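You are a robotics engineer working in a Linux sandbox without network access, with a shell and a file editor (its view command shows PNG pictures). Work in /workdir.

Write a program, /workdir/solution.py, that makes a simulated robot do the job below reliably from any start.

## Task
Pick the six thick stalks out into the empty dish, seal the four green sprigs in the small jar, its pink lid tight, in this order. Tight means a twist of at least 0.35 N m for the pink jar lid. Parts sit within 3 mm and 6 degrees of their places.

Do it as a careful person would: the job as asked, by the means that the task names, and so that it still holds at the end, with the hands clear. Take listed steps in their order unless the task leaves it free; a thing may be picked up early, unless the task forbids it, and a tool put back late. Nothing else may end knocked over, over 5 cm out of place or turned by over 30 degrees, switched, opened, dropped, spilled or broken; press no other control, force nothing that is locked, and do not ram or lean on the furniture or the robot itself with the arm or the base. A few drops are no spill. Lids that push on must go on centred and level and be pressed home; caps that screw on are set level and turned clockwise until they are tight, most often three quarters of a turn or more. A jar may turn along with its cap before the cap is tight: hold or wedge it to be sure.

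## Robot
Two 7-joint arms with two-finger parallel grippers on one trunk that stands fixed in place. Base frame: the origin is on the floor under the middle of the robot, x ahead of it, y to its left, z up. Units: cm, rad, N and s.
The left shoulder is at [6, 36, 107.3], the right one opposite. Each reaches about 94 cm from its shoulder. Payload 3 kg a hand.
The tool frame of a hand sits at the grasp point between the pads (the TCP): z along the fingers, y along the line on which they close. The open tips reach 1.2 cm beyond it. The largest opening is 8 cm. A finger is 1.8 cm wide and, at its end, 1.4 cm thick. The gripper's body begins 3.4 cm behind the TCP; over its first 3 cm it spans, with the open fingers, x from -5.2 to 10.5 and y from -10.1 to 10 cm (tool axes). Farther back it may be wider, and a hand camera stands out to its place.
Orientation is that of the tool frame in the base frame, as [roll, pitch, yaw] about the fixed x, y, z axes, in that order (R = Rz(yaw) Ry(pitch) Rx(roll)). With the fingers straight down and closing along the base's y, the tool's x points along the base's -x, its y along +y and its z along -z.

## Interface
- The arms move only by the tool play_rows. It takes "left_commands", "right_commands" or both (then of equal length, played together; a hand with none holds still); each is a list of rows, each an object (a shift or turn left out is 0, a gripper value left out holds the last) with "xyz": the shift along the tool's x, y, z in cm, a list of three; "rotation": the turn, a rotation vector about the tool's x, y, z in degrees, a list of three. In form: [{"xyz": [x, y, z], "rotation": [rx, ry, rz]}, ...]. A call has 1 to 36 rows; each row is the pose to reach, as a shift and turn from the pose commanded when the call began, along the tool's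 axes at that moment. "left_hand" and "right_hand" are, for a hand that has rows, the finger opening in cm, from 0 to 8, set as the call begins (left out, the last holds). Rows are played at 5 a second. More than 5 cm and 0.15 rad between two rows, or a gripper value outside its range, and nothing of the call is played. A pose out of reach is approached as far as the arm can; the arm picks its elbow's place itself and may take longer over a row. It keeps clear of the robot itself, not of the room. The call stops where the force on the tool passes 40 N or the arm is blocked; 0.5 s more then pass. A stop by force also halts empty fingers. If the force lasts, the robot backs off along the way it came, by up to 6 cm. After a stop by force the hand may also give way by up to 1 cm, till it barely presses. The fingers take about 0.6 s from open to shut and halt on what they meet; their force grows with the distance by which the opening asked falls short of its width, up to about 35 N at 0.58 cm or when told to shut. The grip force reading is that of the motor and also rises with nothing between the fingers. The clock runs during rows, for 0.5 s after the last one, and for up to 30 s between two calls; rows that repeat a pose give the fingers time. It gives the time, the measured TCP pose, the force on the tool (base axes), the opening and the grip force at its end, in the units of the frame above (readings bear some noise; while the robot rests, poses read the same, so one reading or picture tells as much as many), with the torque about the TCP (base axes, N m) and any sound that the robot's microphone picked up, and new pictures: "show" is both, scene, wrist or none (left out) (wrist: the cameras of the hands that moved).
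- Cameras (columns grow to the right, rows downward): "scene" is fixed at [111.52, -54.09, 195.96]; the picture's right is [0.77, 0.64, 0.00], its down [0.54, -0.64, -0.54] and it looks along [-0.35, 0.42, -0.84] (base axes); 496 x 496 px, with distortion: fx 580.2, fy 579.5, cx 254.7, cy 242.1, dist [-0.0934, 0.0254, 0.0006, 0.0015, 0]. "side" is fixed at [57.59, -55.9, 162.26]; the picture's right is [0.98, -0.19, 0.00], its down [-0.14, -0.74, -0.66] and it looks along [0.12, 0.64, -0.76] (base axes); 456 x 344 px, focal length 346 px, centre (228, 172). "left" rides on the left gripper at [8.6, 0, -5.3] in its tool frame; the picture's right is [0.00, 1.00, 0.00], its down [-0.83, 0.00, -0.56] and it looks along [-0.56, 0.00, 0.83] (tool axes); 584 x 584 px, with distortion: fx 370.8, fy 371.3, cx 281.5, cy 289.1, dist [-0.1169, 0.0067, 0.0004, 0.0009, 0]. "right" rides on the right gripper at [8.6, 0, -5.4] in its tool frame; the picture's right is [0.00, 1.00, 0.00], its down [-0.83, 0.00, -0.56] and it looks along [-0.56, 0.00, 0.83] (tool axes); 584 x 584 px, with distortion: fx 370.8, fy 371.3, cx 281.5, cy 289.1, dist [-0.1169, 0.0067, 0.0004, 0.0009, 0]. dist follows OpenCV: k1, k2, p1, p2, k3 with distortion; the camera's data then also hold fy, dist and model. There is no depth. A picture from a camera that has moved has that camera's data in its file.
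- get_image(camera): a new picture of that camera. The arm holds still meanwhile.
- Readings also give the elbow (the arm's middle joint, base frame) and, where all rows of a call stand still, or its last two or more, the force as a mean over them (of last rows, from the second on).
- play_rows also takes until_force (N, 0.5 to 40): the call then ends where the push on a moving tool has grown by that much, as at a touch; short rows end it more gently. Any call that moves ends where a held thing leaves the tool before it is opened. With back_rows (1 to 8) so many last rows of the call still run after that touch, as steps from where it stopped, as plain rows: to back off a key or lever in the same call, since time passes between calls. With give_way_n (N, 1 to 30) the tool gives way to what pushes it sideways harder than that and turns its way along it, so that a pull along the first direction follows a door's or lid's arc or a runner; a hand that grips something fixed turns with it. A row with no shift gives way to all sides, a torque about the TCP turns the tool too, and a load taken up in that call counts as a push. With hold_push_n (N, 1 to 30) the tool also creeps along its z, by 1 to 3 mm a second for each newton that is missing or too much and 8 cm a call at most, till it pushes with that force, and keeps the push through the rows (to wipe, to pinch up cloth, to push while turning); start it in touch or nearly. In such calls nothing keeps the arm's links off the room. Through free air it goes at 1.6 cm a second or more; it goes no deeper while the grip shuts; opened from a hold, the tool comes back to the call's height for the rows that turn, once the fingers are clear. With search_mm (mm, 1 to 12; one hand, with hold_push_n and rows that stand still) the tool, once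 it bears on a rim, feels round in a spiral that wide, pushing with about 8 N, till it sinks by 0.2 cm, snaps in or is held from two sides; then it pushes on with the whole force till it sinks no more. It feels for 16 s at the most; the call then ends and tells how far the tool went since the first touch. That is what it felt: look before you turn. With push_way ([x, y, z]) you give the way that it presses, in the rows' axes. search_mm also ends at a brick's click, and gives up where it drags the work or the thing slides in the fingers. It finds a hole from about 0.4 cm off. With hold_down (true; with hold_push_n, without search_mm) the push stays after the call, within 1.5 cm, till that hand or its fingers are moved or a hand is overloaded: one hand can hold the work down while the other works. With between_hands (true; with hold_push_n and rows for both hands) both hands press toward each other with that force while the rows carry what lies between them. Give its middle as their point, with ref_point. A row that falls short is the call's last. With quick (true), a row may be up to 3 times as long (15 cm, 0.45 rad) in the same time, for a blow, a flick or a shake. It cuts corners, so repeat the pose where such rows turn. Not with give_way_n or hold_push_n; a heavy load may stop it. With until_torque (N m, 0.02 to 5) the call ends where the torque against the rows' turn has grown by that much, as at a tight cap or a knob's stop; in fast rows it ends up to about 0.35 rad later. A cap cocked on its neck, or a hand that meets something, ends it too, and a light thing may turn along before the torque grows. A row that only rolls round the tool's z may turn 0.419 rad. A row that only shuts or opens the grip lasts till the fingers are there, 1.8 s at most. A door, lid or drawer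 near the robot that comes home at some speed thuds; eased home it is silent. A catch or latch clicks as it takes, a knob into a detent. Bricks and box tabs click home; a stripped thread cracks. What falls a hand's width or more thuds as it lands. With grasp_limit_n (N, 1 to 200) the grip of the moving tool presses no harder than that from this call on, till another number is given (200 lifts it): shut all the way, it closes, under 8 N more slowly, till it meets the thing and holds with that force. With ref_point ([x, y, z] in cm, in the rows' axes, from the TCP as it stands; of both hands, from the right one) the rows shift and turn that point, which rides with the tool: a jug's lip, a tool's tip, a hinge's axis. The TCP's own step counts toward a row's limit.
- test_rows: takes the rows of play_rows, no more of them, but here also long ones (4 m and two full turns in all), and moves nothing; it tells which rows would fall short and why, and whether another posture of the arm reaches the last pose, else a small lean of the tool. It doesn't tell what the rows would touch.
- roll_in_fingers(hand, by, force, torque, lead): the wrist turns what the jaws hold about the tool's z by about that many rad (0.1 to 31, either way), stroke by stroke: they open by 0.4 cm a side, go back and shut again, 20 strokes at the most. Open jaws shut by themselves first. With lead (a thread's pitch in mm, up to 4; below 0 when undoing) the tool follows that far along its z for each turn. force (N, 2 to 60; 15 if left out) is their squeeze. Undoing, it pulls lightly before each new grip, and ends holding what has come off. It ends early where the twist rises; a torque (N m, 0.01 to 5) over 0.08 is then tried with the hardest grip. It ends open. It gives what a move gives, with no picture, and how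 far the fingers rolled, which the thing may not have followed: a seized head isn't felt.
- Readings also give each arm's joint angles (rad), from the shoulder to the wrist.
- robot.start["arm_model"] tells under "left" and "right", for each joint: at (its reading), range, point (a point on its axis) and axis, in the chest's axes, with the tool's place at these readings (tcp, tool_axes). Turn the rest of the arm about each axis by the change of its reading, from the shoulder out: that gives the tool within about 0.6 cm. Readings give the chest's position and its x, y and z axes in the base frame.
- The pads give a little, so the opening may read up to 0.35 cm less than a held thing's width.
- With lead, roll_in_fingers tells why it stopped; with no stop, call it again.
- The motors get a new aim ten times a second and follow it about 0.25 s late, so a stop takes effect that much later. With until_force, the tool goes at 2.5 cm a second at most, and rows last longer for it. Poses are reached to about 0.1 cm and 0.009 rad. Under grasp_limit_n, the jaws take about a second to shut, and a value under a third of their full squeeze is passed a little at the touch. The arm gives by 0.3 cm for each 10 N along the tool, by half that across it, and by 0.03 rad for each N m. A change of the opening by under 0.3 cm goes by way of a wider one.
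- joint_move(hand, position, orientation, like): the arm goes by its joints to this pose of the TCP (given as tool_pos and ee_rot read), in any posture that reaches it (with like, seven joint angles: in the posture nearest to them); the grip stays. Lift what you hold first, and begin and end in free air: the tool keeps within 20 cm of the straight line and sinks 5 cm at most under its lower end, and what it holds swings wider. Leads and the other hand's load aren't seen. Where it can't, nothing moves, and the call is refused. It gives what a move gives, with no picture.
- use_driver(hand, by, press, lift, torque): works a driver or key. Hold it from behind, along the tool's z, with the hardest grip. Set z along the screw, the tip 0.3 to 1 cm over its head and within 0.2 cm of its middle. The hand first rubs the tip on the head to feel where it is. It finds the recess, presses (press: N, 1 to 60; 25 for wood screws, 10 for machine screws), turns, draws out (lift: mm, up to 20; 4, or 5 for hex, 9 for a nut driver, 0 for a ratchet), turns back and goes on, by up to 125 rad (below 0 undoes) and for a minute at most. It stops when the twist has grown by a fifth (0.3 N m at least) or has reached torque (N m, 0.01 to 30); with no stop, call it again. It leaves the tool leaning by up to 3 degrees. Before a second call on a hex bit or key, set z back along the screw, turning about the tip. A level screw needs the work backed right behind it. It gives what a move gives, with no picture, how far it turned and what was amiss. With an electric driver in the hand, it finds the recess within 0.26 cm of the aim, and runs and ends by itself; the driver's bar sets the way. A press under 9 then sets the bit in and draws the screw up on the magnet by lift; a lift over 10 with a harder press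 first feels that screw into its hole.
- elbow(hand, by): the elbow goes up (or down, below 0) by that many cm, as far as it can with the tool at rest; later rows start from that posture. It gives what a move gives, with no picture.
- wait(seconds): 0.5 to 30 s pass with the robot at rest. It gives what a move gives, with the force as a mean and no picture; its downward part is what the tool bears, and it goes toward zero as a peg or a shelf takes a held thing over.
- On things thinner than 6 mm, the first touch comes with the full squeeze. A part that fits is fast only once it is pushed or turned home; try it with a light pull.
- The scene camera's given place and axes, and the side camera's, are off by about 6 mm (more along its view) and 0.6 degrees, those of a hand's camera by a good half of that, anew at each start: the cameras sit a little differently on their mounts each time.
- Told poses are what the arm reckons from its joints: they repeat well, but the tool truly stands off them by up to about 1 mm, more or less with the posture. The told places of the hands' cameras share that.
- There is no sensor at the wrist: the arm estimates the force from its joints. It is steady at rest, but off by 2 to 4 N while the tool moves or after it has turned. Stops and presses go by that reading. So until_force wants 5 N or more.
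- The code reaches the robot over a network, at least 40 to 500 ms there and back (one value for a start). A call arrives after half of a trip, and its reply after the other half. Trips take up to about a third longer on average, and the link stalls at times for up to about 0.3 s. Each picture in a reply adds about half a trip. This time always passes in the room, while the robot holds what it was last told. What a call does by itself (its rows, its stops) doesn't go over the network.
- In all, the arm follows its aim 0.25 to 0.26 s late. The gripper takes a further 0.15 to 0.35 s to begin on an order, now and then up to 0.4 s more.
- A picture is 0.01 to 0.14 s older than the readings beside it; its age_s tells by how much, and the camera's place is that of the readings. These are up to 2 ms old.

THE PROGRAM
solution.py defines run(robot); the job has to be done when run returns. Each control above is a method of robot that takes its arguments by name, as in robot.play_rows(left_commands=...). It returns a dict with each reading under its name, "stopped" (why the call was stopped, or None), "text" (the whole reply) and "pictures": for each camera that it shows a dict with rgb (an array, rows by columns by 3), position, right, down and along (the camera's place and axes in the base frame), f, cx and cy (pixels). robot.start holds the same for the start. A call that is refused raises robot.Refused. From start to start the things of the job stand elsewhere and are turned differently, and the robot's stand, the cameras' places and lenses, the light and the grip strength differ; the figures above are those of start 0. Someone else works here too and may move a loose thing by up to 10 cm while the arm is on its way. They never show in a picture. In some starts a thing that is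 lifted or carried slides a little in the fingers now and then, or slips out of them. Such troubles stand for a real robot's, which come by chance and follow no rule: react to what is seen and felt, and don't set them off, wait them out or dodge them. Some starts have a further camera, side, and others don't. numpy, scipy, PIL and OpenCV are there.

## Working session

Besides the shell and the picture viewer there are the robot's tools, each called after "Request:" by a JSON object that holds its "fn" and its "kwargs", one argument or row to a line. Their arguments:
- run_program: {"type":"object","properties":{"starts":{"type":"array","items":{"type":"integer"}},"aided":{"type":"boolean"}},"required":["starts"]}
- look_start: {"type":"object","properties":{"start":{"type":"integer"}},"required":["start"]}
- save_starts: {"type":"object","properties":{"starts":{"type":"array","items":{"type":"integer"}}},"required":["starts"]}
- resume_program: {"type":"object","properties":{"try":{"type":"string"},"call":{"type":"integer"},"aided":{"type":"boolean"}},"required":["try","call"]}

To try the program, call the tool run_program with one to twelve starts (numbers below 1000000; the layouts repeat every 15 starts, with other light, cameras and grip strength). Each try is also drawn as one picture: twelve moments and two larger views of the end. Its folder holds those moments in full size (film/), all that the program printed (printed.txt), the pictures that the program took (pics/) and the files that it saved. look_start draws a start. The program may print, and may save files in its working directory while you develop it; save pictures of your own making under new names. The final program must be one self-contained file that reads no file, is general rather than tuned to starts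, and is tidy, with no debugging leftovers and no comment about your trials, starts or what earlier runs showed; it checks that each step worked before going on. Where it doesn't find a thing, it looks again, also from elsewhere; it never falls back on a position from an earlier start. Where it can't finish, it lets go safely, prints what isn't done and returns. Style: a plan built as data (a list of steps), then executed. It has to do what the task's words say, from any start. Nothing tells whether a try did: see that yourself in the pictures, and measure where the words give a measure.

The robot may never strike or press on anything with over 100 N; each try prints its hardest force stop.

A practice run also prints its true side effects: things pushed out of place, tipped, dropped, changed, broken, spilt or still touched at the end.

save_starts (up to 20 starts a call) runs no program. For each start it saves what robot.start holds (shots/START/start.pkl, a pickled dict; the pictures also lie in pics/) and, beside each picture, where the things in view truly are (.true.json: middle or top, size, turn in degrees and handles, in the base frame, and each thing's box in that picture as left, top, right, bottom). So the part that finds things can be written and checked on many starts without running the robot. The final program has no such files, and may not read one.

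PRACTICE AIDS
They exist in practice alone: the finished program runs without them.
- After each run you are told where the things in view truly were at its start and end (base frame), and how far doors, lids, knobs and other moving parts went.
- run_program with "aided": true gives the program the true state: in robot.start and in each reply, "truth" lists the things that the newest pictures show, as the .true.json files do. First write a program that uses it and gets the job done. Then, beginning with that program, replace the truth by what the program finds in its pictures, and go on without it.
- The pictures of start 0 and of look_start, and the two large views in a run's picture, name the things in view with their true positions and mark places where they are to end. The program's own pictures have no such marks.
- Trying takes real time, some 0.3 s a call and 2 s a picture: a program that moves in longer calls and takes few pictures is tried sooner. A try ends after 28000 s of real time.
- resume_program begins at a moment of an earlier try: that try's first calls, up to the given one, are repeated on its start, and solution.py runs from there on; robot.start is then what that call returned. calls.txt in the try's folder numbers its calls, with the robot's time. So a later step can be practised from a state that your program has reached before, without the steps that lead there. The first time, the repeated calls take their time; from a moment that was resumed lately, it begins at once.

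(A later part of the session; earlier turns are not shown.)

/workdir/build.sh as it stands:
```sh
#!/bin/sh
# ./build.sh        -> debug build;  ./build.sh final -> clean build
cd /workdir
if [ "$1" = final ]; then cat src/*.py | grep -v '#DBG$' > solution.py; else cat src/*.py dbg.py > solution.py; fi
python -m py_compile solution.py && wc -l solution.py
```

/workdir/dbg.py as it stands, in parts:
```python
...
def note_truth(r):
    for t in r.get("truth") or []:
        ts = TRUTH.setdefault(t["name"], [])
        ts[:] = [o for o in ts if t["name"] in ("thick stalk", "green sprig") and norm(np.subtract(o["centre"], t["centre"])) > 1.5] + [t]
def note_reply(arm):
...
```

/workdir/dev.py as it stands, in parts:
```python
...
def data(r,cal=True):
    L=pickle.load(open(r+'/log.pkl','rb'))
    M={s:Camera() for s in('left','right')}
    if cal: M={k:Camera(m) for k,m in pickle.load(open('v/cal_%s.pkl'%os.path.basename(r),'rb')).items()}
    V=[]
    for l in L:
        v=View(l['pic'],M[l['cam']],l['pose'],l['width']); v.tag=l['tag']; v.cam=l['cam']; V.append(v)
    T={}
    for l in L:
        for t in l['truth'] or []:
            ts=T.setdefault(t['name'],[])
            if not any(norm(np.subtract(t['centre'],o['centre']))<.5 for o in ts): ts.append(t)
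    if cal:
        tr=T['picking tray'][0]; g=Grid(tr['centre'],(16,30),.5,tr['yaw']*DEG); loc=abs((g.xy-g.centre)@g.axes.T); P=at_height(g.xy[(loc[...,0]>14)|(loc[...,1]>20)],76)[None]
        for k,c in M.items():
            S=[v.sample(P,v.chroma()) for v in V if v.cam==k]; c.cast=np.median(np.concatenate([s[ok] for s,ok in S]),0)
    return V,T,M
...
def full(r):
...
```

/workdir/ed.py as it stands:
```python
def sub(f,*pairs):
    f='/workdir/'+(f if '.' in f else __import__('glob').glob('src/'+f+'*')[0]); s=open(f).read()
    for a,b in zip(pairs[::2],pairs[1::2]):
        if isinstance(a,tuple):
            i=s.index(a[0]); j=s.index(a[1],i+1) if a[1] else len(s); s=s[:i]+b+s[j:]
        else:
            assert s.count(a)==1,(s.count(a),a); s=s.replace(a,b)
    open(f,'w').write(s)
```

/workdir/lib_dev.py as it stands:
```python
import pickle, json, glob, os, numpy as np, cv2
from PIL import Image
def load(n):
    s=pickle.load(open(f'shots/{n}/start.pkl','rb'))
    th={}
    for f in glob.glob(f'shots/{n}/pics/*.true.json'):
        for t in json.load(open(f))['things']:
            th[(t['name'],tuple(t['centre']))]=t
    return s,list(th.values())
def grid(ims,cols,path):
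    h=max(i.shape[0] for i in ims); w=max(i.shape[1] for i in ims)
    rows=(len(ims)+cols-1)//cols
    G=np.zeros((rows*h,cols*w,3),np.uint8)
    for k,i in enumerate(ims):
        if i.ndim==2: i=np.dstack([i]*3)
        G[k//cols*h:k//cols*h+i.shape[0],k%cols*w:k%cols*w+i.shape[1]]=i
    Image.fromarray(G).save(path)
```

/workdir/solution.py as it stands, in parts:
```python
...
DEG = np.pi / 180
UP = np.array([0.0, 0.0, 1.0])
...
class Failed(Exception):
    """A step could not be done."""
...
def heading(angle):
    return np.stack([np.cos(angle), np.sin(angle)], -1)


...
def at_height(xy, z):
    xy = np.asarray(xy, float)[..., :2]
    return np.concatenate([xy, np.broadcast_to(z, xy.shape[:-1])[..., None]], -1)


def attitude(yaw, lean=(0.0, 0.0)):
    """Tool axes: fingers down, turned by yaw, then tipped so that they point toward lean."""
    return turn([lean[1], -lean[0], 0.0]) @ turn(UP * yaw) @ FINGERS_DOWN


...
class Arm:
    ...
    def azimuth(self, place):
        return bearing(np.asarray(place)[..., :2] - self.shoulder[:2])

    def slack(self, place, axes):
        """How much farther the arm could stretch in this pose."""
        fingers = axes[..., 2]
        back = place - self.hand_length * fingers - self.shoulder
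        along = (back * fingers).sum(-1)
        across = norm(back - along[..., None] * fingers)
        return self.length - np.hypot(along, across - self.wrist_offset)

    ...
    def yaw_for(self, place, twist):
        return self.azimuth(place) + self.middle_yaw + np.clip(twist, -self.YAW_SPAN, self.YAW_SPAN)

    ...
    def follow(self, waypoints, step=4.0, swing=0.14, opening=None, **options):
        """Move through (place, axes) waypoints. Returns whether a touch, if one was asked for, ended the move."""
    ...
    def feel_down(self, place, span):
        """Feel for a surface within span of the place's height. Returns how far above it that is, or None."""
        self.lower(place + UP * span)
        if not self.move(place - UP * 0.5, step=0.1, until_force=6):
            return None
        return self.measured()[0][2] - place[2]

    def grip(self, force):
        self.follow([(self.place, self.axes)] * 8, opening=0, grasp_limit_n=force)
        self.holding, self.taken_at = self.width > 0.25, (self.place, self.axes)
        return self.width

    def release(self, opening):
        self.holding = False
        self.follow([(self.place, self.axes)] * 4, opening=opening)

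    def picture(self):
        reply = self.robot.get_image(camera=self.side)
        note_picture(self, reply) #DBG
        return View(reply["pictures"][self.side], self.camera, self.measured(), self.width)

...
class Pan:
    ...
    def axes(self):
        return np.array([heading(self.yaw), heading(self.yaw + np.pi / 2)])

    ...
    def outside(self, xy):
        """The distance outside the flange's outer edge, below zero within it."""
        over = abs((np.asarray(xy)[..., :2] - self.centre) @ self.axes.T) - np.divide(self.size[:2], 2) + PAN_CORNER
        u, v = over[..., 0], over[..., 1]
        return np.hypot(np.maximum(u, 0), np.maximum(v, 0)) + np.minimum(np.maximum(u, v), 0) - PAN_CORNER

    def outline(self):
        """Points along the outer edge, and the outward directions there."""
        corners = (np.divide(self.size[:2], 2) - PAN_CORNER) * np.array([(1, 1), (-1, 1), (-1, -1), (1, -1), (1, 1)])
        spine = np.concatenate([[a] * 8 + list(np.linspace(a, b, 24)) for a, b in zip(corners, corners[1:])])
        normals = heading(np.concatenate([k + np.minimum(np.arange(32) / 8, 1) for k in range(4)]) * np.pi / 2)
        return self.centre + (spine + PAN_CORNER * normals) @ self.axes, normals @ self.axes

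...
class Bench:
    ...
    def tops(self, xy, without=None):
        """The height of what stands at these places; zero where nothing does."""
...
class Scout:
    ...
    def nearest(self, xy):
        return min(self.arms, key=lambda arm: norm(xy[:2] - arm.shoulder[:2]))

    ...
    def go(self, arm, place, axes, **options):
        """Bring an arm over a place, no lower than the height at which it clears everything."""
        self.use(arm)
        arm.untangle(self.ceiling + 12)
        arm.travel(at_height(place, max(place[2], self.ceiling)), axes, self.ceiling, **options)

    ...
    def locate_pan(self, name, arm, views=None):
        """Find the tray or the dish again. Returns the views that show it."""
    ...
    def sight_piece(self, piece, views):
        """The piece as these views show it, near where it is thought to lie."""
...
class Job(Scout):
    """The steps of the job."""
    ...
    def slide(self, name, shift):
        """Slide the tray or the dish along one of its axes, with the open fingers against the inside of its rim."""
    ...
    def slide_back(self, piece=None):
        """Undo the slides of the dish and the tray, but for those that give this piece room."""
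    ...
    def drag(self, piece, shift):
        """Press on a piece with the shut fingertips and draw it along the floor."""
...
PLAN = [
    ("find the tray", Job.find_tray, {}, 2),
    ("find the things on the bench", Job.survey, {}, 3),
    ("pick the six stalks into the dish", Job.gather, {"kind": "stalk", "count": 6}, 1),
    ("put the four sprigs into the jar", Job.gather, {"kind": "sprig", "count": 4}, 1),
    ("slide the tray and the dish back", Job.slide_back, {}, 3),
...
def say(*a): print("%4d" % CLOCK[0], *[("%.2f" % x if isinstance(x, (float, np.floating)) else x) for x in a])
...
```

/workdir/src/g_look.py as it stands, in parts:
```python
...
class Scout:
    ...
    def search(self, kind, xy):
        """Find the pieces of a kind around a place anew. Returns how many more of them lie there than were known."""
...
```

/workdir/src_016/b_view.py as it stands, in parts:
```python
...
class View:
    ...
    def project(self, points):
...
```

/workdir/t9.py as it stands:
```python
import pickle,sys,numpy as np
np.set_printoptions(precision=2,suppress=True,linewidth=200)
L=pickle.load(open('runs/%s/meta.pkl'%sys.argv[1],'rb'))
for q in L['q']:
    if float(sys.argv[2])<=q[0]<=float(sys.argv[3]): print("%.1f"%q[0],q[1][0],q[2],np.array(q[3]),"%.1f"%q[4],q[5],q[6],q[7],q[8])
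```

```bash
cd /workdir; sed -n 1,7p runs/018_start74/log.txt | cut -c1-420; cat > t11.py <<'E'
from dev import *
L=full('018_start74'); v=L['view'](L['idx']('survey')[15])
for n in('thick stalk','picking tray'): print([(t['centre'],t['yaw']) for t in v.l['known'][n]])
ims=[]
for i in L['idx']('survey')[:36]:
    v=L['view'](i); p=v.project(np.array([77.4,2.2,76.3]))
    if 40<p[0]<540 and 40<p[1]<500:
        im=cv2.resize(cv2.getRectSubPix(v.rgb,(130,130),tuple(map(float,p))),(260,260)); cv2.circle(im,(130,130),14,(0,255,255)); cv2.putText(im,'%d %s'%(i,np.round(v.eye)),(3,14),0,.45,(0,255,255)); ims.append(im)
grid(ims[:15],5,'v/a.png')
E
python t11.py; cat src/d_find.py | sed -n 1,60p
```

```text
  24 first table 76.31 (array([67.67,  5.87]), np.float64(0.6049703430481271))
  78 survey 0 table 76.19 tray (array([67.55,  6.03]), np.float64(0.6695954755163689)) dish (array([ 65.57, -21.98]), np.float64(0.6800812347003591)) jar [73.09 29.52] 0.55
  78 lid [62.1  30.05] 0.57
  78 st0.96@82.2,6.9(-0.1,0.05,0) st0.95@82.0,16.5(-0.2,0.13,0) st0.95@78.4,27.8(-0.0,0.05,2) st0.93@66.2,38.2(0.1,-0.03,-1) st0.93@80.5,-2.3(-0.4,0.04,0) st0.79@66.3,4.7(0.1,-0.06,0) sp0.91@76.8,42.0(-0.0,0.06,-2) sp0.90@85.5,34.2(-0.1,-0.11,0) sp0.89@59.3,39.7(-0.2,0.08,1) sp0.86@54.6,-8.4(0.0,-0.08,3)
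  78 big jar [92.59 18.53] 0.44
  78 PIECE 0 st0.96@82.2,6.9(-0.1,0.05,0)
 112    tray [67.6   6.05] -0.21 0.88
[([78.3, 27.8, 76.3], -77.0), ([66.3, 4.8, 76.6], -35.0), ([81.9, 16.4, 76.3], -95.0), ([80.5, -1.9, 76.3], 94.0), ([82.1, 6.9, 76.3], -117.0), ([66.1, 38.2, 76.3], 41.0)]
[([67.5, 6.0, 78.2], 0.0)]


# ---------------------------------------------------------------- finding vessels

@dataclass(eq=False)
class Pan:
    """The tray or the dish: a rounded rectangle with a flat flange."""
    centre: np.ndarray
    yaw: float
    size: tuple
    table: float

    @property
    def top(self):
        return self.table + self.size[2]

    @property
    def axes(self):
        return np.array([heading(self.yaw), heading(self.yaw + np.pi / 2)])

    def facing(self, yaw):
        """The same pan, with its short axis pointing the way that is nearer to yaw."""
        return replace(self, yaw=yaw + wrap(self.yaw - yaw, np.pi))

    def outside(self, xy):
        """The distance outside the flange's outer edge, below zero within it."""
        over = abs((np.asarray(xy)[..., :2] - self.centre) @ self.axes.T) - np.divide(self.size[:2], 2) + PAN_CORNER
        u, v = over[..., 0], over[..., 1]
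        return np.hypot(np.maximum(u, 0), np.maximum(v, 0)) + np.minimum(np.maximum(u, v), 0) - PAN_CORNER

    def outline(self):
        """Points along the outer edge, and the outward directions there."""
        corners = (np.divide(self.size[:2], 2) - PAN_CORNER) * np.array([(1, 1), (-1, 1), (-1, -1), (1, -1), (1, 1)])
        spine = np.concatenate([[a] * 8 + list(np.linspace(a, b, 24)) for a, b in zip(corners, corners[1:])])
        normals = heading(np.concatenate([k + np.minimum(np.arange(32) / 8, 1) for k in range(4)]) * np.pi / 2)
        return self.centre + (spine + PAN_CORNER * normals) @ self.axes, normals @ self.axes

    def walls(self, xy):
        """The height of the flange and the sloping wall; zero off them."""
        return np.interp(-self.outside(xy), [0, PAN_FLANGE, PAN_WALL], [self.top, self.top, self.table], 0, 0)

    def shows(self, points, eye):
        """Whether points are not hidden by the pan from this eye."""
        at_rim = self.outside(points + (eye - points) * (self.top - points[..., 2:]) / (eye[2] - points[..., 2:]))
        return np.where(self.outside(points) < -2, at_rim < -PAN_FLANGE, at_rim > 0.1) | (points[..., 2] > self.top)


def surfaces(points):
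    """The heights at which the matched points above the floor gather, the commonest first."""
    heights = points[points[:, 2] > 40, 2]
    while len(heights) > 9:
        levels = np.arange(heights.min(), heights.max() + 0.02, 0.02)
        level = levels[np.exp(-((heights[:, None] - levels) / 0.2) ** 2).sum(0).argmax()]
        yield level
        heights = heights[abs(heights - level) > 0.7]


def fit_pan(views, pan, least_seen=0.6):
    """Move a pan's outline onto the bright edge of its flange. Returns it with its score."""
    def moved(x):
```

View /workdir/v/a.png

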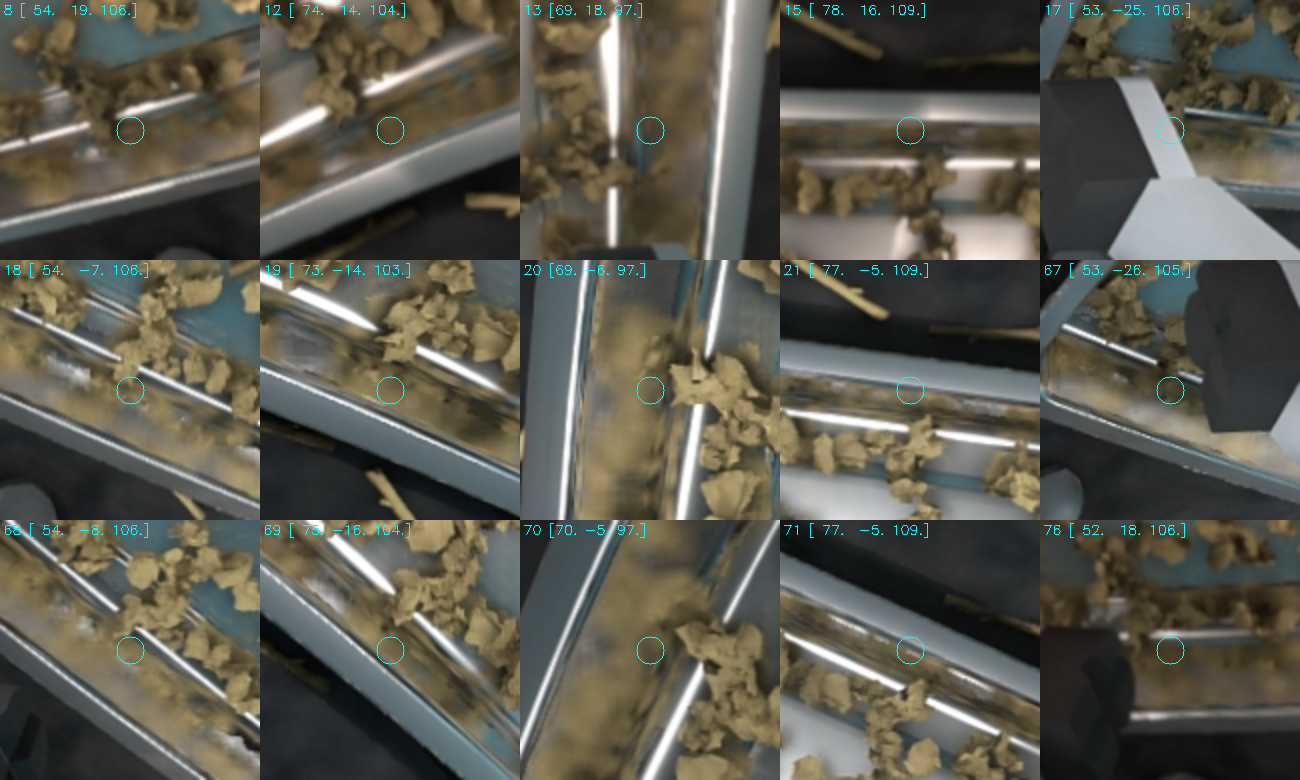

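```bash
cd /workdir; sed -n '6,58p' runs/018_start74/log.txt | grep -v -E "TEXT|   dish|   tray|width|touch|in dish" | cut -c1-170
```

```text
  78 PIECE 0 st0.96@82.2,6.9(-0.1,0.05,0)
 112   sight st0.98@82.2,7.0(-0.1,0.05,0)
 112   plan l sh-2.4/0.0 sk-60 lean[-6.  7.] w5.6 cinf
 112 remedy [-3.2   0.01] [0. 0.] False [0. 0.] 3.55
 112 slide tray [-3.2   0.01] 0.05
 153   sight st0.98@82.2,7.0(-0.2,0.05,0)
 153   plan l sh0.8/0.0 sk-45 lean[12.  0.] w4.1 c2.7
 160 SETBACK no stalk lies there
 172 search [82.18  6.93] 0 st0.99@80.6,-1.8(0.1,-0.15,2) st0.98@82.1,16.5(-0.1,0.18,0) st0.06@72.4,7.3(none)
 172 PIECE 0 st0.99@80.6,-1.8(0.1,-0.15,2)
 174 SETBACK the arm fell short
 176 PIECE 0 st0.98@82.1,16.5(-0.1,0.18,0)
 179 jar [73.09 29.52] 0.39 err [0.09 0.02]
 187   sight st0.97@82.1,16.4(-0.1,0.18,0)
 187   plan l sh-0.8/0.0 sk-30 lean[0. 0.] w2.9 c1.4
 199   sight st0.98@82.1,16.7(-0.3,0.19,0)
 215   lay [ 61.35 -21.1   78.51] [-0.  6.] 1.29
 231 PIECE 1 st0.95@78.4,27.8(-0.0,0.05,2)
 234 slide tray [ 3.2  -0.01] 0.03
 249 jar [73.05 29.52] 0.35 err [0.05 0.02]
 257   sight st0.97@78.4,27.8(-0.0,0.11,0)
 257   plan l sh2.4/0.0 sk0 lean[12. -7.] w1.6 c3.7
 257 remedy [0. 0.] [0. 0.] True [0. 0.] 1.96
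 261 jar [73.09 29.6 ] 0.34 err [0.09 0.1 ]
 261 move jar [73.09 29.6 ] [69.36 49.48]
 281 stand -0.06
 293   sight st0.97@78.4,27.9(-0.1,0.11,0)
 293   plan l sh-1.6/0.0 sk0 lean[0. 0.] w1.6 c0.5
 303   sight st0.98@78.4,27.8(0.0,0.11,0)
 318   lay [ 61.51 -19.2   78.32] [0. 0.] 1.06
 331 PIECE 2 st0.93@66.2,38.2(0.1,-0.03,-1)
 336 jar [69.36 49.52] 0.17 err [0.06 0.12]
 344   sight st0.95@66.2,38.3(0.1,0.03,-1)
 344   plan l sh0.8/0.0 sk0 lean[0. 0.] w1.6 c0.4
 351   sight st0.95@66.1,38.3(0.1,0.03,-1)
 366   lay [ 65.75 -21.56  78.88] [-8.  6.] 2.20
```

```bash
cd /workdir; cat > t12.py <<'E'
import glob,re,sys,numpy as np
np.set_printoptions(precision=2,suppress=True,linewidth=200)
R={'st':[],'sp':[]}
for f in sorted(glob.glob('runs/%s*/log.txt'%sys.argv[1])):
    s=[];T=[]
    for l in open(f):
        m=re.search(r'sight (s[tp])[\d.]+@[-\d.,]+\(([-\d.]+),([-\d.]+),',l)
        if m: s.append(m.groups())
        if ' touch ' in l and len(s)>1:
            t=l.split()[-1]; R[s[-1][0]].append([float(x) for x in s[-2][1:]+s[-1][1:]]); T.append(t)
        if 'survey 0' in l: tb=l.split()[4]
    print(f[5:16],tb,' '.join(T))
for k in R:
    a=np.array(R[k]); print(k,len(a),np.sqrt((a**2).mean(0)),abs(a).max(0))
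E
python t12.py '01[678]'
```

```text
016_start45 75.94 0.13 0.13 0.11 0.12 0.09 0.10 0.05 0.10 0.03 0.04 0.09 0.02
016_start46 75.97 0.02 0.05 0.05 0.04 0.01 0.05 0.03 0.03 0.05 0.05 0.06 0.06
016_start47 75.97 
016_start48 75.96 0.08 0.06 0.05 0.04 0.06 0.07 0.05 0.05 0.04 0.06
016_start49 75.95 0.13 0.09 0.11 0.13 0.13 0.11 0.07 0.08 0.08 0.10
016_start51 76.18 -0.05 -0.05 -0.08 None -0.18 -0.20 -0.06 -0.09 -0.05 -0.07
016_start52 76.02 -0.01 0.01 -0.02 -0.02 -0.01
016_start53 75.99 -0.07 -0.06 -0.06 -0.04 -0.06 -0.07 0.07 0.03 0.06 0.04
016_start55 75.98 0.07 0.07 0.09 0.08 0.12 0.07
016_start56 76.04 0.02 -0.05 0.02 -0.07 0.03 0.02 0.01 -0.05 -0.01 -0.03 -0.02
016_start57 76.04 -0.00 0.01 -0.00 0.01 -0.00 -0.02 0.01 0.01 0.04 0.02
016_start59 76.08 -0.04 -0.02 -0.02 -0.03 -0.12 -0.07 -0.10 None
018_start62 76.04 -0.06 -0.02 -0.03 -0.04 -0.03 -0.03 -0.04 -0.01 -0.05 1.31 -0.01
018_start65 76.05 -0.03 -0.04 -0.01 0.05 0.05 0.08 0.05 -0.07 -0.06 -0.06 -0.05
018_start67 75.99 0.06 0.04 0.04 0.04 0.05 0.06 0.04 0.05 0.05 0.05 0.06
018_start68 76.03 0.01 0.03 0.03 -0.01 0.02 0.02 -0.00 0.01 -0.00 -0.02
018_start70 76.10 -0.07 -0.08 -0.07 -0.09 -0.05 -0.06 -0.04 -0.04 -0.07 -0.06
018_start74 76.19 -0.01 -0.03 -0.05 None None None None -0.24 -0.00
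st 109 [0.16 0.09 0.27 0.09] [0.6  0.24 1.   0.23]
sp 57 [0.17 0.07 0.23 0.16] [0.7  0.19 0.8  0.74]
```

```bash
cd /workdir; cat > e1.py <<'E'
from ed import sub
sub('c',
'''    def twist(self, place, yaw):''','''    def within_reach(self, place, axes, margin):
        """The pose, drawn toward the shoulder if the arm would have less slack than margin."""
        return place - at_height(heading(self.azimuth(place)), 0) * max(margin - self.slack(place, axes), 0), axes

    def twist(self, place, yaw):''',
'''        self.follow(route + [(place, axes)], **options)''','''        self.follow([self.within_reach(*pose, 0.3) for pose in route] + [(place, axes)], **options)''',
'''        return place - at_height(heading(self.azimuth(place)), 0) * max(1.5 - self.slack(place, axes), 0), axes''','''        return self.within_reach(place, axes, 1.5)''',
'''place - UP * 0.5, step=0.1''','''place - UP, step=0.1''')
sub('h',
'''        if level is None:
            arm.feel_down(at_height(spot, height - 1), 0.5)
''','',
'''        level = arm.feel_down(at_height(spot, height), 1.0)
        say("stand", level) #DBG
''','''        if arm.feel_down(at_height(spot, height), 1.0) is None:
            raise Failed("the jar did not meet the table")
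''',
'''        shift = self.sight_piece(piece, views + [arm.picture()] * 6).centre - piece.centre
        if piece.kind == "stalk":
            shift -= heading(piece.yaw) * (shift @ heading(piece.yaw))
        level = arm.feel_down(grasp.place + at_height(np.clip(shift, -0.25, 0.25), 0), piece.width + 0.6)
''','''        across = heading(piece.yaw + np.pi / 2) * (piece.kind == "stalk")
        shift = (self.sight_piece(piece, views + [arm.picture()] * 6).centre - piece.centre) @ across
        level = arm.feel_down(grasp.place + at_height(np.clip(shift, -0.25, 0.25) * across, 0), piece.width + 0.6)
''',
'''        self.go(arm, place, attitude(arm.yaw_for(place, arm.twist(place, arm.yaw))))
        arm.grip(5)
''','''        self.go(arm, place, attitude(arm.yaw_for(place, arm.twist(place, arm.yaw))))
        arm.release(0)
''',
'''pressing lightly so that the jar stands still''','''pressing on it so that the table holds the jar''',
'''270 * DEG, hold_push_n=6''','''270 * DEG, hold_push_n=22''',
'''110 * DEG, hold_push_n=6''','''110 * DEG, hold_push_n=22''',
('''    def slides_away(''','''    def drag('''),'''    def free_slides(self, name, way):
        """The shifts, the least first, by which a pan can go this way without meeting anything or straying far."""
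        pan, shifts = getattr(self.bench, name), []
        rim, normals = pan.outline()
        for length in (1.2, 2.2, 3.2):
            ahead = rim[normals @ way > 0.3] + (length + 0.3) * way
            if self.bench.tops(ahead, pan).max() > pan.table + 2.6 or self.slid[name] @ way + length > 4.5:
                break
            shifts.append(length * way)
        return shifts

    def slides_away(self, name, piece):
        """The shifts, none among them, that take a pan away from a piece beside it."""
        pan = getattr(self.bench, name)
        if piece.floor > pan.table or pan.outside(piece.centre) > 5:
            return [np.zeros(2)]
        return [np.zeros(2)] + self.free_slides(name, max(pan.ways, key=lambda way: pan.outside(piece.centre - way)))

    def uncover(self):
        """Draw the pans toward the robot, so that what lies under their far flanges comes into sight."""
        self.slide_back()
        for name in self.slid:
            pan = getattr(self.bench, name)
            self.locate_pan(name, self.nearest(pan.centre))
            for shift in self.free_slides(name, min(pan.ways, key=lambda way: way @ self.bench.tray.axes[0]))[-1:]:
                self.slide(name, shift)

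''',
'''            for way in np.vstack([pan.axes, -pan.axes]):
                length''','''            for way in pan.ways:
                length''',
'''                    known_misses, surveys = len(self.misses), surveys + 1
''','''                    known_misses, surveys = len(self.misses), surveys + 1
                    if surveys % 2 == 0:
                        self.uncover()
''')
sub('d','''    def facing(self, yaw):''','''    @property
    def ways(self):
        return np.vstack([self.axes, -self.axes])

    def facing(self, yaw):''')
E
python e1.py && ./build.sh && cat >> solution.py <<'E'
PLAN[:]=[p for p in PLAN if p[1] is not Job.gather]
E
```

```text
1760 solution.py
```

Request:
{"fn": "run_program", "kwargs": {
  "starts": [62,65,67,70,51,48],
  "aided": true
}}

```text
start 62: the program ran to its end; ended at 385 s after 164 calls; force stops 0; side effects: none; picture: runs/019_start62/film.png
truly, at the start (base frame, cm): empty steel dish middle [72.4, 21.7, 77.5], turned -42.0 degrees; thick stalk middle [59.8, 41.0, 76.6], turned -65.0 degrees; thick stalk middle [51.0, 26.1, 76.3], turned 139.0 degrees; thick stalk middle [70.1, 36.7, 76.3], turned -128.0 degrees; thick stalk middle [42.8, 44.1, 76.6], turned -46.0 degrees; thick stalk middle [41.0, 71.2, 76.3], turned 145.0 degrees; thick stalk middle [33.3, 44.0, 76.3], turned 136.0 degrees; sample jar middle [39.8, 63.8, 80.4], turned -50.0 degrees; green sprig middle [32.9, 71.1, 76.9], turned -38.0 degrees; green sprig middle [39.5, 51.3, 77.2], turned -167.0 degrees; green sprig middle [43.2, 33.7, 76.9], turned 24.0 degrees; green sprig middle [52.7, 55.5, 77.2], turned 131.0 degrees; pink jar lid middle [31.0, 57.1, 76.8], turned -50.0 degrees; picking tray middle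 [51.5, 46.2, 78.2], turned 45.0 degrees
truly, at the end (base frame, cm): empty steel dish middle [72.4, 21.7, 77.5], turned -42.0 degrees; thick stalk middle [59.8, 41.0, 76.6], turned -65.0 degrees; thick stalk middle [51.0, 26.1, 76.3], turned 139.0 degrees; thick stalk middle [70.1, 36.7, 76.3], turned -128.0 degrees; thick stalk middle [42.8, 44.1, 76.6], turned -46.0 degrees; thick stalk middle [41.0, 71.2, 76.3], turned 145.0 degrees; thick stalk middle [33.3, 44.0, 76.3], turned 136.0 degrees; sample jar middle [40.5, 64.0, 80.4], turned -97.0 degrees; green sprig middle [32.9, 71.1, 76.9], turned -38.0 degrees; green sprig middle [39.5, 51.3, 77.2], turned -167.0 degrees; green sprig middle [43.2, 33.7, 76.9], turned 24.0 degrees; green sprig middle [52.7, 55.5, 77.2], turned 131.0 degrees; pink jar lid middle [40.5, 64.0, 84.3], turned -97.0 degrees; stalk tray middle [35.4, 115.3, 78.2], turned -45.0 degrees
truly, parts that move: syrup pump slides from 0 (shut) to 13 (open) mm: -0 at the start, -0 to -0 on the way, -0 at the end
Could not run the lid down its thread: the arm fell short.
Could not run the lid down its thread: the arm fell short.
Done. | real 480s cpu 21s pics 42

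start 65: the program ran to its end; ended at 285 s after 113 calls; force stops 0; side effects: none; picture: runs/019_start65/film.png
truly, at the start (base frame, cm): empty steel dish middle [69.0, -22.3, 77.5], turned 97.0 degrees; thick stalk middle [79.4, 28.3, 76.3], turned -100.0 degrees; thick stalk middle [65.1, 26.2, 76.3], turned -161.0 degrees; thick stalk middle [71.0, -3.0, 76.6], turned 40.0 degrees; thick stalk middle [62.6, 0.9, 76.6], turned -107.0 degrees; thick stalk middle [70.5, 3.2, 76.6], turned 18.0 degrees; thick stalk middle [54.6, 12.8, 76.3], turned -107.0 degrees; sample jar middle [81.6, 37.7, 80.4], turned -6.0 degrees; green sprig middle [71.9, 26.4, 76.9], turned -142.0 degrees; green sprig middle [83.9, 13.1, 76.9], turned 171.0 degrees; green sprig middle [58.2, 26.7, 76.9], turned 69.0 degrees; green sprig middle [82.8, 1.7, 76.9], turned 94.0 degrees; pink jar lid middle [64.2, 33.9, 76.8], turned -97.0 degrees; teapot lid middle [81.0, -58.3, 101.4], turned -80.0 degrees; teapot middle [81.0, -58.0, 95.7], turned -80.0 degrees; picking tray middle [67.5, 6.0, 78.2], turned 0.0 degrees
truly, at the end (base frame, cm): empty steel dish middle [69.0, -22.3, 77.5], turned 97.0 degrees; thick stalk middle [79.4, 28.3, 76.3], turned -100.0 degrees; thick stalk middle [65.1, 26.2, 76.3], turned -161.0 degrees; thick stalk middle [71.0, -3.0, 76.6], turned 40.0 degrees; thick stalk middle [62.6, 0.9, 76.6], turned -107.0 degrees; thick stalk middle [70.5, 3.2, 76.6], turned 18.0 degrees; sample jar middle [82.5, 38.7, 80.4], turned -111.0 degrees; green sprig middle [71.9, 26.4, 76.9], turned -142.0 degrees; green sprig middle [83.9, 13.1, 76.9], turned 171.0 degrees; green sprig middle [58.2, 26.7, 76.9], turned 69.0 degrees; green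 sprig middle [82.8, 1.7, 76.9], turned 94.0 degrees; pink jar lid middle [82.5, 38.7, 84.3], turned -180.0 degrees; small screw lid middle [86.0, 26.0, 76.7], turned -90.0 degrees; leaf crumb middle [90.0, 52.0, 76.1], turned -80.0 degrees; teapot lid middle [81.0, -58.3, 101.4], turned -80.0 degrees; open packing jar middle [92.5, 18.5, 81.2], turned -75.0 degrees
truly, parts that move: scale tare button slides from 0 (shut) to 2 (open) mm: -0 at the start, -0 to -0 on the way, -0 at the end
Could not run the lid down its thread: the arm fell short.
Could not run the lid down its thread: the arm fell short.
Could not run the lid down its thread: the arm fell short.
Not done: run the lid down its thread; tighten the lid; check the closed jar; take the hands away. | real 344s cpu 17s pics 38

start 67: the program ran to its end; ended at 354 s after 140 calls; force stops 0; side effects: none; picture: runs/019_start67/film.png
truly, at the start (base frame, cm): empty steel dish middle [69.0, -26.7, 77.5], turned -91.0 degrees; thick stalk middle [63.4, -2.7, 76.6], turned -98.0 degrees; thick stalk middle [75.7, -14.8, 76.3], turned -161.0 degrees; thick stalk middle [81.9, 16.9, 76.3], turned 149.0 degrees; thick stalk middle [82.8, 1.1, 76.3], turned -72.0 degrees; thick stalk middle [66.3, 41.2, 76.3], turned -61.0 degrees; thick stalk middle [60.3, 3.0, 76.6], turned 97.0 degrees; sample jar middle [74.6, 29.7, 80.4], turned 154.0 degrees; green sprig middle [59.0, 31.0, 76.9], turned -115.0 degrees; green sprig middle [55.0, 9.3, 76.9], turned -100.0 degrees; green sprig middle [58.3, 23.7, 76.9], turned 14.0 degrees; green sprig middle [70.2, 6.7, 77.2], turned -16.0 degrees; pink jar lid middle [66.3, 27.6, 76.8], turned -83.0 degrees; picking tray middle [67.5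, 6.0, 78.2], turned 0.0 degrees; small screw lid middle [86.0, 26.0, 76.7], turned -90.0 degrees; open packing jar middle [92.5, 18.5, 81.2], turned -75.0 degrees
truly, at the end (base frame, cm): empty steel dish middle [69.0, -26.7, 77.5], turned -91.0 degrees; thick stalk middle [63.4, -2.7, 76.6], turned -98.0 degrees; thick stalk middle [75.7, -14.8, 76.3], turned -161.0 degrees; thick stalk middle [81.9, 16.9, 76.3], turned 149.0 degrees; thick stalk middle [82.8, 1.1, 76.3], turned -72.0 degrees; thick stalk middle [66.3, 41.2, 76.3], turned -61.0 degrees; thick stalk middle [60.3, 3.0, 76.6], turned 97.0 degrees; sample jar middle [78.4, 35.4, 80.4], turned -68.0 degrees; green sprig middle [59.0, 31.0, 76.9], turned -115.0 degrees; green sprig middle [55.0, 9.3, 76.9], turned -100.0 degrees; green sprig middle [58.3, 23.7, 76.9], turned 14.0 degrees; green sprig middle [70.2, 6.7, 77.2], turned -16.0 degrees; pink jar lid middle [78.4, 35.4, 84.3], turned 122.0 degrees; small screw lid middle [86.0, 26.0, 76.7], turned -90.0 degrees; teapot lid middle [81.0, -58.3, 101.4], turned -80.0 degrees; open packing jar middle [92.5, 18.5, 81.2], turned -75.0 degrees
Could not run the lid down its thread: the arm fell short.
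Could not run the lid down its thread: the arm fell short.
Could not run the lid down its thread: the arm fell short.
Not done: run the lid down its thread; tighten the lid; check the closed jar; take the hands away. | real 416s cpu 19s pics 45

start 70: the program ran to its end; ended at 319 s after 113 calls; force stops 0; side effects: none; picture: runs/019_start70/film.png
truly, at the start (base frame, cm): empty steel dish middle [73.7, -14.6, 77.5], turned -114.0 degrees; thick stalk middle [77.5, 16.0, 76.6], turned -98.0 degrees; thick stalk middle [73.1, 18.9, 76.6], turned 82.0 degrees; thick stalk middle [86.4, 12.8, 76.3], turned -132.0 degrees; thick stalk middle [59.0, 7.0, 76.3], turned 84.0 degrees; thick stalk middle [64.8, 8.4, 76.6], turned -100.0 degrees; thick stalk middle [77.9, 38.4, 76.3], turned -26.0 degrees; sample jar middle [75.0, 46.9, 80.4], turned 70.0 degrees; green sprig middle [84.6, 43.0, 76.9], turned -160.0 degrees; green sprig middle [86.8, 28.0, 76.9], turned 57.0 degrees; green sprig middle [76.6, 22.8, 77.2], turned -95.0 degrees; green sprig middle [72.1, 7.7, 77.2], turned -90.0 degrees; pink jar lid middle [67.8, 40.3, 76.8], turned -71.0 degrees
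truly, at the end (base frame, cm): empty steel dish middle [73.7, -14.6, 77.5], turned -114.0 degrees; thick stalk middle [86.4, 12.8, 76.3], turned -132.0 degrees; thick stalk middle [59.0, 7.0, 76.3], turned 84.0 degrees; thick stalk middle [64.8, 8.4, 76.6], turned -100.0 degrees; thick stalk middle [77.9, 38.4, 76.3], turned -26.0 degrees; sample jar middle [75.8, 46.9, 80.4], turned -40.0 degrees; green sprig middle [84.6, 43.0, 76.9], turned -160.0 degrees; green sprig middle [86.8, 28.0, 76.9], turned 57.0 degrees; green sprig middle [76.6, 22.8, 77.2], turned -95.0 degrees; green sprig middle [72.1, 7.7, 77.2], turned -90.0 degrees; pink jar lid middle [75.8, 46.9, 84.3], turned -158.0 degrees; small screw lid middle [91.0, 36.0, 76.7], turned -90.0 degrees; teapot lid middle [86.1, -48.3, 101.4], turned -80.0 degrees; teacup middle [81.0, -68.0, 94.1], turned -110.0 degrees; open packing jar middle [97.5, 28.5, 81.2], turned -75.0 degrees; teapot middle [86.0, -48.0, 95.7], turned -80.0 degrees
Could not run the lid down its thread: the arm fell short.
Could not run the lid down its thread: the arm fell short.
Could not run the lid down its thread: the arm fell short.
Not done: run the lid down its thread; tighten the lid; check the closed jar; take the hands away. | real 385s cpu 19s pics 38

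start 51: the program ran to its end; ended at 335 s after 137 calls; force stops 0; side effects: none; picture: runs/019_start51/film.png
truly, at the start (base frame, cm): empty steel dish middle [69.5, -22.3, 77.5], turned -79.0 degrees; thick stalk middle [62.1, 16.8, 76.6], turned -33.0 degrees; thick stalk middle [69.6, -0.8, 76.6], turned 1.0 degrees; thick stalk middle [83.3, 11.7, 76.3], turned 53.0 degrees; thick stalk middle [72.4, -4.6, 76.6], turned 163.0 degrees; thick stalk middle [78.4, 30.2, 76.3], turned -116.0 degrees; thick stalk middle [57.1, 24.8, 76.3], turned -161.0 degrees; sample jar middle [74.7, 40.9, 80.4], turned 95.0 degrees; green sprig middle [53.8, 5.4, 76.9], turned 106.0 degrees; green sprig middle [61.0, 39.1, 76.9], turned -126.0 degrees; green sprig middle [53.7, 13.2, 76.9], turned 102.0 degrees; green sprig middle [81.4, 2.6, 76.9], turned 96.0 degrees; pink jar lid middle [63.0, 30.9, 76.8], turned -87.0 degrees; picking tray middle [67.5, 6.0, 78.2], turned 0.0 degrees; batch card middle [88.5, -25.0, 76.1], turned -87.0 degrees; tongs middle [96.6, -8.4, 77.5], turned 2.0 degrees
truly, at the end (base frame, cm): empty steel dish middle [69.5, -22.3, 77.5], turned -79.0 degrees; thick stalk middle [69.6, -0.8, 76.6], turned 1.0 degrees; thick stalk middle [83.3, 11.7, 76.3], turned 53.0 degrees; thick stalk middle [72.4, -4.6, 76.6], turned 163.0 degrees; thick stalk middle [78.4, 30.2, 76.3], turned -116.0 degrees; thick stalk middle [57.1, 24.8, 76.3], turned -161.0 degrees; sample jar middle [74.7, 40.7, 80.4], turned -28.0 degrees; green sprig middle [53.8, 5.4, 76.9], turned 106.0 degrees; green sprig middle [61.0, 39.1, 76.9], turned -126.0 degrees; green sprig middle [53.7, 13.2, 76.9], turned 102.0 degrees; green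 sprig middle [81.4, 2.6, 76.9], turned 96.0 degrees; pink jar lid middle [74.7, 40.7, 84.3], turned 151.0 degrees; teapot lid middle [81.0, -58.3, 101.4], turned -80.0 degrees; teapot middle [81.0, -58.0, 95.7], turned -80.0 degrees; teacup middle [76.0, -78.0, 94.1], turned -110.0 degrees; kettle switch middle [100.3, -60.8, 94.8], turned to 0.0 degrees (shut 0.0, open 14.0)
truly, parts that move: scale tare button slides from 0 (shut) to 2 (open) mm: -0 at the start, -0 to -0 on the way, -0 at the end; kettle switch turns from 0 (shut) to 14 (open) degrees: 0 at the start, 0 to 0 on the way, 0 at the end
Done. | real 408s cpu 18s pics 38

start 48: the program ran to its end; ended at 339 s after 121 calls; force stops 0; side effects: none; picture: runs/019_start48/film.png
truly, at the start (base frame, cm): empty steel dish middle [62.0, -18.4, 77.5], turned 2.0 degrees; thick stalk middle [74.6, 11.6, 76.6], turned 108.0 degrees; thick stalk middle [73.2, 20.4, 76.6], turned 113.0 degrees; thick stalk middle [64.5, 0.4, 76.6], turned 167.0 degrees; thick stalk middle [54.5, 5.3, 76.3], turned -87.0 degrees; thick stalk middle [55.0, 43.9, 76.3], turned 37.0 degrees; thick stalk middle [63.5, 11.1, 76.6], turned -127.0 degrees; sample jar middle [76.4, 37.4, 80.4], turned -4.0 degrees; green sprig middle [82.9, 21.3, 76.9], turned -131.0 degrees; green sprig middle [61.3, 47.4, 76.9], turned 130.0 degrees; green sprig middle [69.3, 31.0, 76.9], turned -68.0 degrees; green sprig middle [53.6, 15.2, 76.9], turned -110.0 degrees; pink jar lid middle [62.7, 34.7, 76.8], turned -89.0 degrees; picking tray middle [67.5, 11.0, 78.2], turned 0.0 degrees; batch card middle [88.5, -20.0, 76.1], turned -87.0 degrees; teapot middle [81.0, -53.0, 95.7], turned -80.0 degrees
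truly, at the end (base frame, cm): empty steel dish middle [62.0, -18.4, 77.5], turned 2.0 degrees; thick stalk middle [73.2, 20.4, 76.6], turned 113.0 degrees; thick stalk middle [54.5, 5.3, 76.3], turned -87.0 degrees; thick stalk middle [55.0, 43.9, 76.3], turned 37.0 degrees; thick stalk middle [63.5, 11.1, 76.6], turned -127.0 degrees; sample jar middle [77.1, 36.6, 80.4], turned 23.0 degrees; green sprig middle [82.9, 21.3, 76.9], turned -131.0 degrees; green sprig middle [61.3, 47.4, 76.9], turned 130.0 degrees; green sprig middle [69.3, 31.0, 76.9], turned -68.0 degrees; green sprig middle [53.6, 15.2, 76.9], turned -110.0 degrees; pink jar lid middle [77.1, 36.6, 84.3], turned -40.0 degrees; small screw lid middle [86.0, 31.0, 76.7], turned -90.0 degrees; open packing jar middle [92.5, 23.5, 81.2], turned -75.0 degrees; teapot lid middle [81.0, -53.3, 101.4], turned -80.0 degrees; teapot middle [81.0, -53.0, 95.7], turned -80.0 degrees; teacup middle [76.0, -73.0, 94.1], turned -110.0 degrees
Could not run the lid down its thread: the arm fell short.
Could not run the lid down its thread: the arm fell short.
Could not run the lid down its thread: the arm fell short.
Not done: run the lid down its thread; tighten the lid; check the closed jar; take the hands away. | real 406s cpu 20s pics 38
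```

```bash
cd /workdir; for s in 51 65; do sed -n '/lid on/,$p' runs/019_start$s/log.txt | grep -v -E "err|lid \[" | cut -c1-200 | head -14; done; python t9.py 019_start51 0 400 | grep -E "run_lid|take_round|feel_lid"; python t9.py 019_start65 0 400 | grep -E "run_lid|take_round|let_go"
```

```text
 169 lid on -0.04
 182 lid height 0.30
 238 lid height -0.06
 269 helper [ 0.03 -0.03 -0.04] [-0.319, 1.506, 1.3, 1.511, 0.552, 0.539, -2.105]
 273 twist 6.00 0.21 [2.4, 0.5, -2.3] [-0.01, 0.35, 0.05]
 274 twist 9.00 0.09 [3.1, 0.0, -1.2] [0.09, 0.26, 0.25]
 275 twist 15.00 0.31 [3.1, -0.7, -0.9] [0.12, 0.12, 0.37]
 276 twist 18.00 0.46 [3.8, -0.6, -1.1] [0.14, 0.29, 0.34]
 277 twist 21.00 0.54 [3.2, 0.4, -1.0] [0.21, 0.25, 0.51]
 278 twist 24.00 0.56 [2.6, -0.4, -0.5] [0.28, 0.22, 0.54]
 279 twist 27.00 0.68 [2.9, 2.5, -1.6] [-0.14, 0.37, 0.53]
 330 lid height -0.11
Done.
 157 lid on -0.01
 170 lid height 0.26
Could not run the lid down its thread: the arm fell short.
Could not run the lid down its thread: the arm fell short.
Could not run the lid down its thread: the arm fell short.
Not done: run the lid down its thread; tighten the lid; check the closed jar; take the hands away.
158.0 l [63.06 30.89 77.64] [-0.43  0.66  0.49  2.08 -0.6   0.54 -0.55] 22.7 [-0.8, 0.3, 0.8] 5.87 grip take_round
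174.6 l [74.78 40.82 90.16] [-0.53  0.7   0.56  1.61 -0.43  0.95 -0.87] 11.7 [-0.7, -2.1, 1.7] 0.0 release feel_lid
182.2 l [74.78 40.84 90.19] [-0.53  0.7   0.56  1.61 -0.42  0.95 -0.87] 11.7 [0.1, 0.4, -3.9] 0.0 move feel_lid
201.3 l [74.82 40.79 85.44] [-0.15  0.69  0.1   1.64 -0.08  0.81  1.74] 11.9 [-0.8, -1.5, 1.2] 5.85 grip take_round
209.1 l [74.82 40.79 85.14] [-0.71  0.92  0.82  1.57 -0.77  0.99 -2.61] 11.7 [10.7, -3.4, 24.3] 5.85 screw run_lid_down
211.7 l [74.82 40.79 85.14] [-0.71  0.92  0.81  1.58 -0.77  0.99 -2.61] 11.7 [9.8, -2.9, 7.3] 7.45 release run_lid_down
217.7 l [74.87 40.71 84.27] [-0.32  0.74  0.3   1.62 -0.26  0.82  0.26] 11.7 [3.5, -1.1, 3.4] 7.45 travel run_lid_down
220.6 l [74.87 40.71 84.27] [-0.32  0.74  0.29  1.62 -0.26  0.82  0.26] 11.7 [2.9, -1.4, 3.5] 5.85 grip run_lid_down
224.2 l [74.87 40.71 84.15] [-0.55  0.84  0.59  1.58 -0.56  0.9  -1.49] 11.4 [10.1, -4.3, 22.2] 5.84 screw run_lid_down
226.5 l [74.87 40.71 84.15] [-0.55  0.84  0.59  1.58 -0.56  0.9  -1.49] 11.4 [9.3, -3.5, 7.4] 7.43 release run_lid_down
230.2 l [74.77 40.78 89.4 ] [-0.58  0.74  0.63  1.6  -0.51  0.97 -1.51] 11.7 [8.2, -3.3, 8.4] 0.0 release feel_lid
238.1 l [74.82 40.79 90.19] [-0.58  0.73  0.63  1.6  -0.5   0.98 -1.52] 11.6 [-0.2, 1.5, -0.6] 0.0 move feel_lid
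255.6 l [75.1  40.47 85.08] [-0.22  0.72  0.18  1.62 -0.16  0.82  1.05] 11.6 [1.6, -1.5, 1.9] 5.84 grip take_round
322.2 l [74.75 40.65 90.24] [-0.26  0.63  0.23  1.63 -0.17  0.91  0.89] 11.7 [-4.0, -0.6, -6.5] 0.0 release feel_lid
330.5 l [74.75 40.62 90.19] [-0.26  0.63  0.22  1.63 -0.17  0.91  0.88] 11.7 [1.3, 1.3, -2.5] 0.0 move feel_lid
147.1 l [64.15 34.   77.56] [-0.46  0.67  0.47  2.05 -0.57  0.54 -0.42] 21.8 [-1.4, 1.0, -0.4] 5.88 grip take_round
189.1 l [81.61 37.9  85.32] [-0.09  0.92  0.09  1.24 -0.08  0.99  1.73] 5.2 [-0.7, -0.2, 0.1] 5.86 grip take_round
196.7 l [81.61 37.9  85.02] [-0.47  1.09  0.73  1.18 -0.72  1.11 -2.71] 5.1 [-7.3, 1.2, 19.9] 5.86 screw run_lid_down
199.4 l [81.61 37.9  85.02] [-0.48  1.08  0.73  1.19 -0.72  1.11 -2.71] 5.1 [-5.4, 2.0, 1.2] 7.37 release run_lid_down
205.3 l [81.57 37.94 83.68] [-0.18  0.96  0.24  1.22 -0.22  0.99  0.22] 5.1 [-2.6, -0.5, 1.8] 7.37 travel run_lid_down
206.7 l [81.57 37.94 90.11] [-0.19  0.87  0.24  1.22 -0.2   1.08  0.21] 5.0 [-2.0, 2.1, 2.1] 7.37 move let_go
228.1 l [81.79 38.58 85.32] [-0.03  0.92 -0.01  1.22  0.01  1.    1.68] 4.9 [-0.5, 0.1, 0.0] 5.83 grip take_round
235.7 l [81.79 38.58 85.02] [-0.46  1.06  0.67  1.19 -0.67  1.09 -2.73] 5.0 [-3.9, 1.9, 23.9] 5.83 screw run_lid_down
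238.4 l [81.79 38.58 85.02] [-0.46  1.06  0.67  1.19 -0.66  1.09 -2.73] 5.0 [-3.5, 2.1, 1.9] 7.42 release run_lid_down
244.3 l [81.73 38.62 83.93] [-0.15  0.96  0.18  1.21 -0.17  0.99  0.2 ] 4.8 [-2.3, -0.4, 1.7] 7.42 travel run_lid_down
245.7 l [81.73 38.62 90.11] [-0.16  0.87  0.18  1.2  -0.15  1.09  0.19] 4.8 [-2.3, 1.8, 0.8] 7.42 move let_go
267.3 l [82.1  38.67 85.32] [ 0.03  0.94 -0.1   1.19  0.09  1.02  1.65] 4.6 [1.3, -0.6, 1.1] 5.83 grip take_round
275.0 l [82.1  38.67 85.02] [-0.41  1.06  0.62  1.15 -0.6   1.1  -2.77] 4.5 [-5.8, 1.0, 21.4] 5.83 screw run_lid_down
277.5 l [82.1  38.67 85.02] [-0.41  1.06  0.62  1.15 -0.6   1.1  -2.77] 4.5 [-3.9, 1.5, -0.2] 7.42 release run_lid_down
283.4 l [82.08 38.67 83.85] [-0.09  0.96  0.09  1.2  -0.08  0.98  0.16] 4.6 [-0.6, 1.2, -0.4] 7.42 travel run_lid_down
284.9 l [82.08 38.67 90.11] [-0.11  0.87  0.12  1.2  -0.1   1.07  0.17] 4.6 [-1.0, 1.9, 0.1] 7.42 move let_go
```

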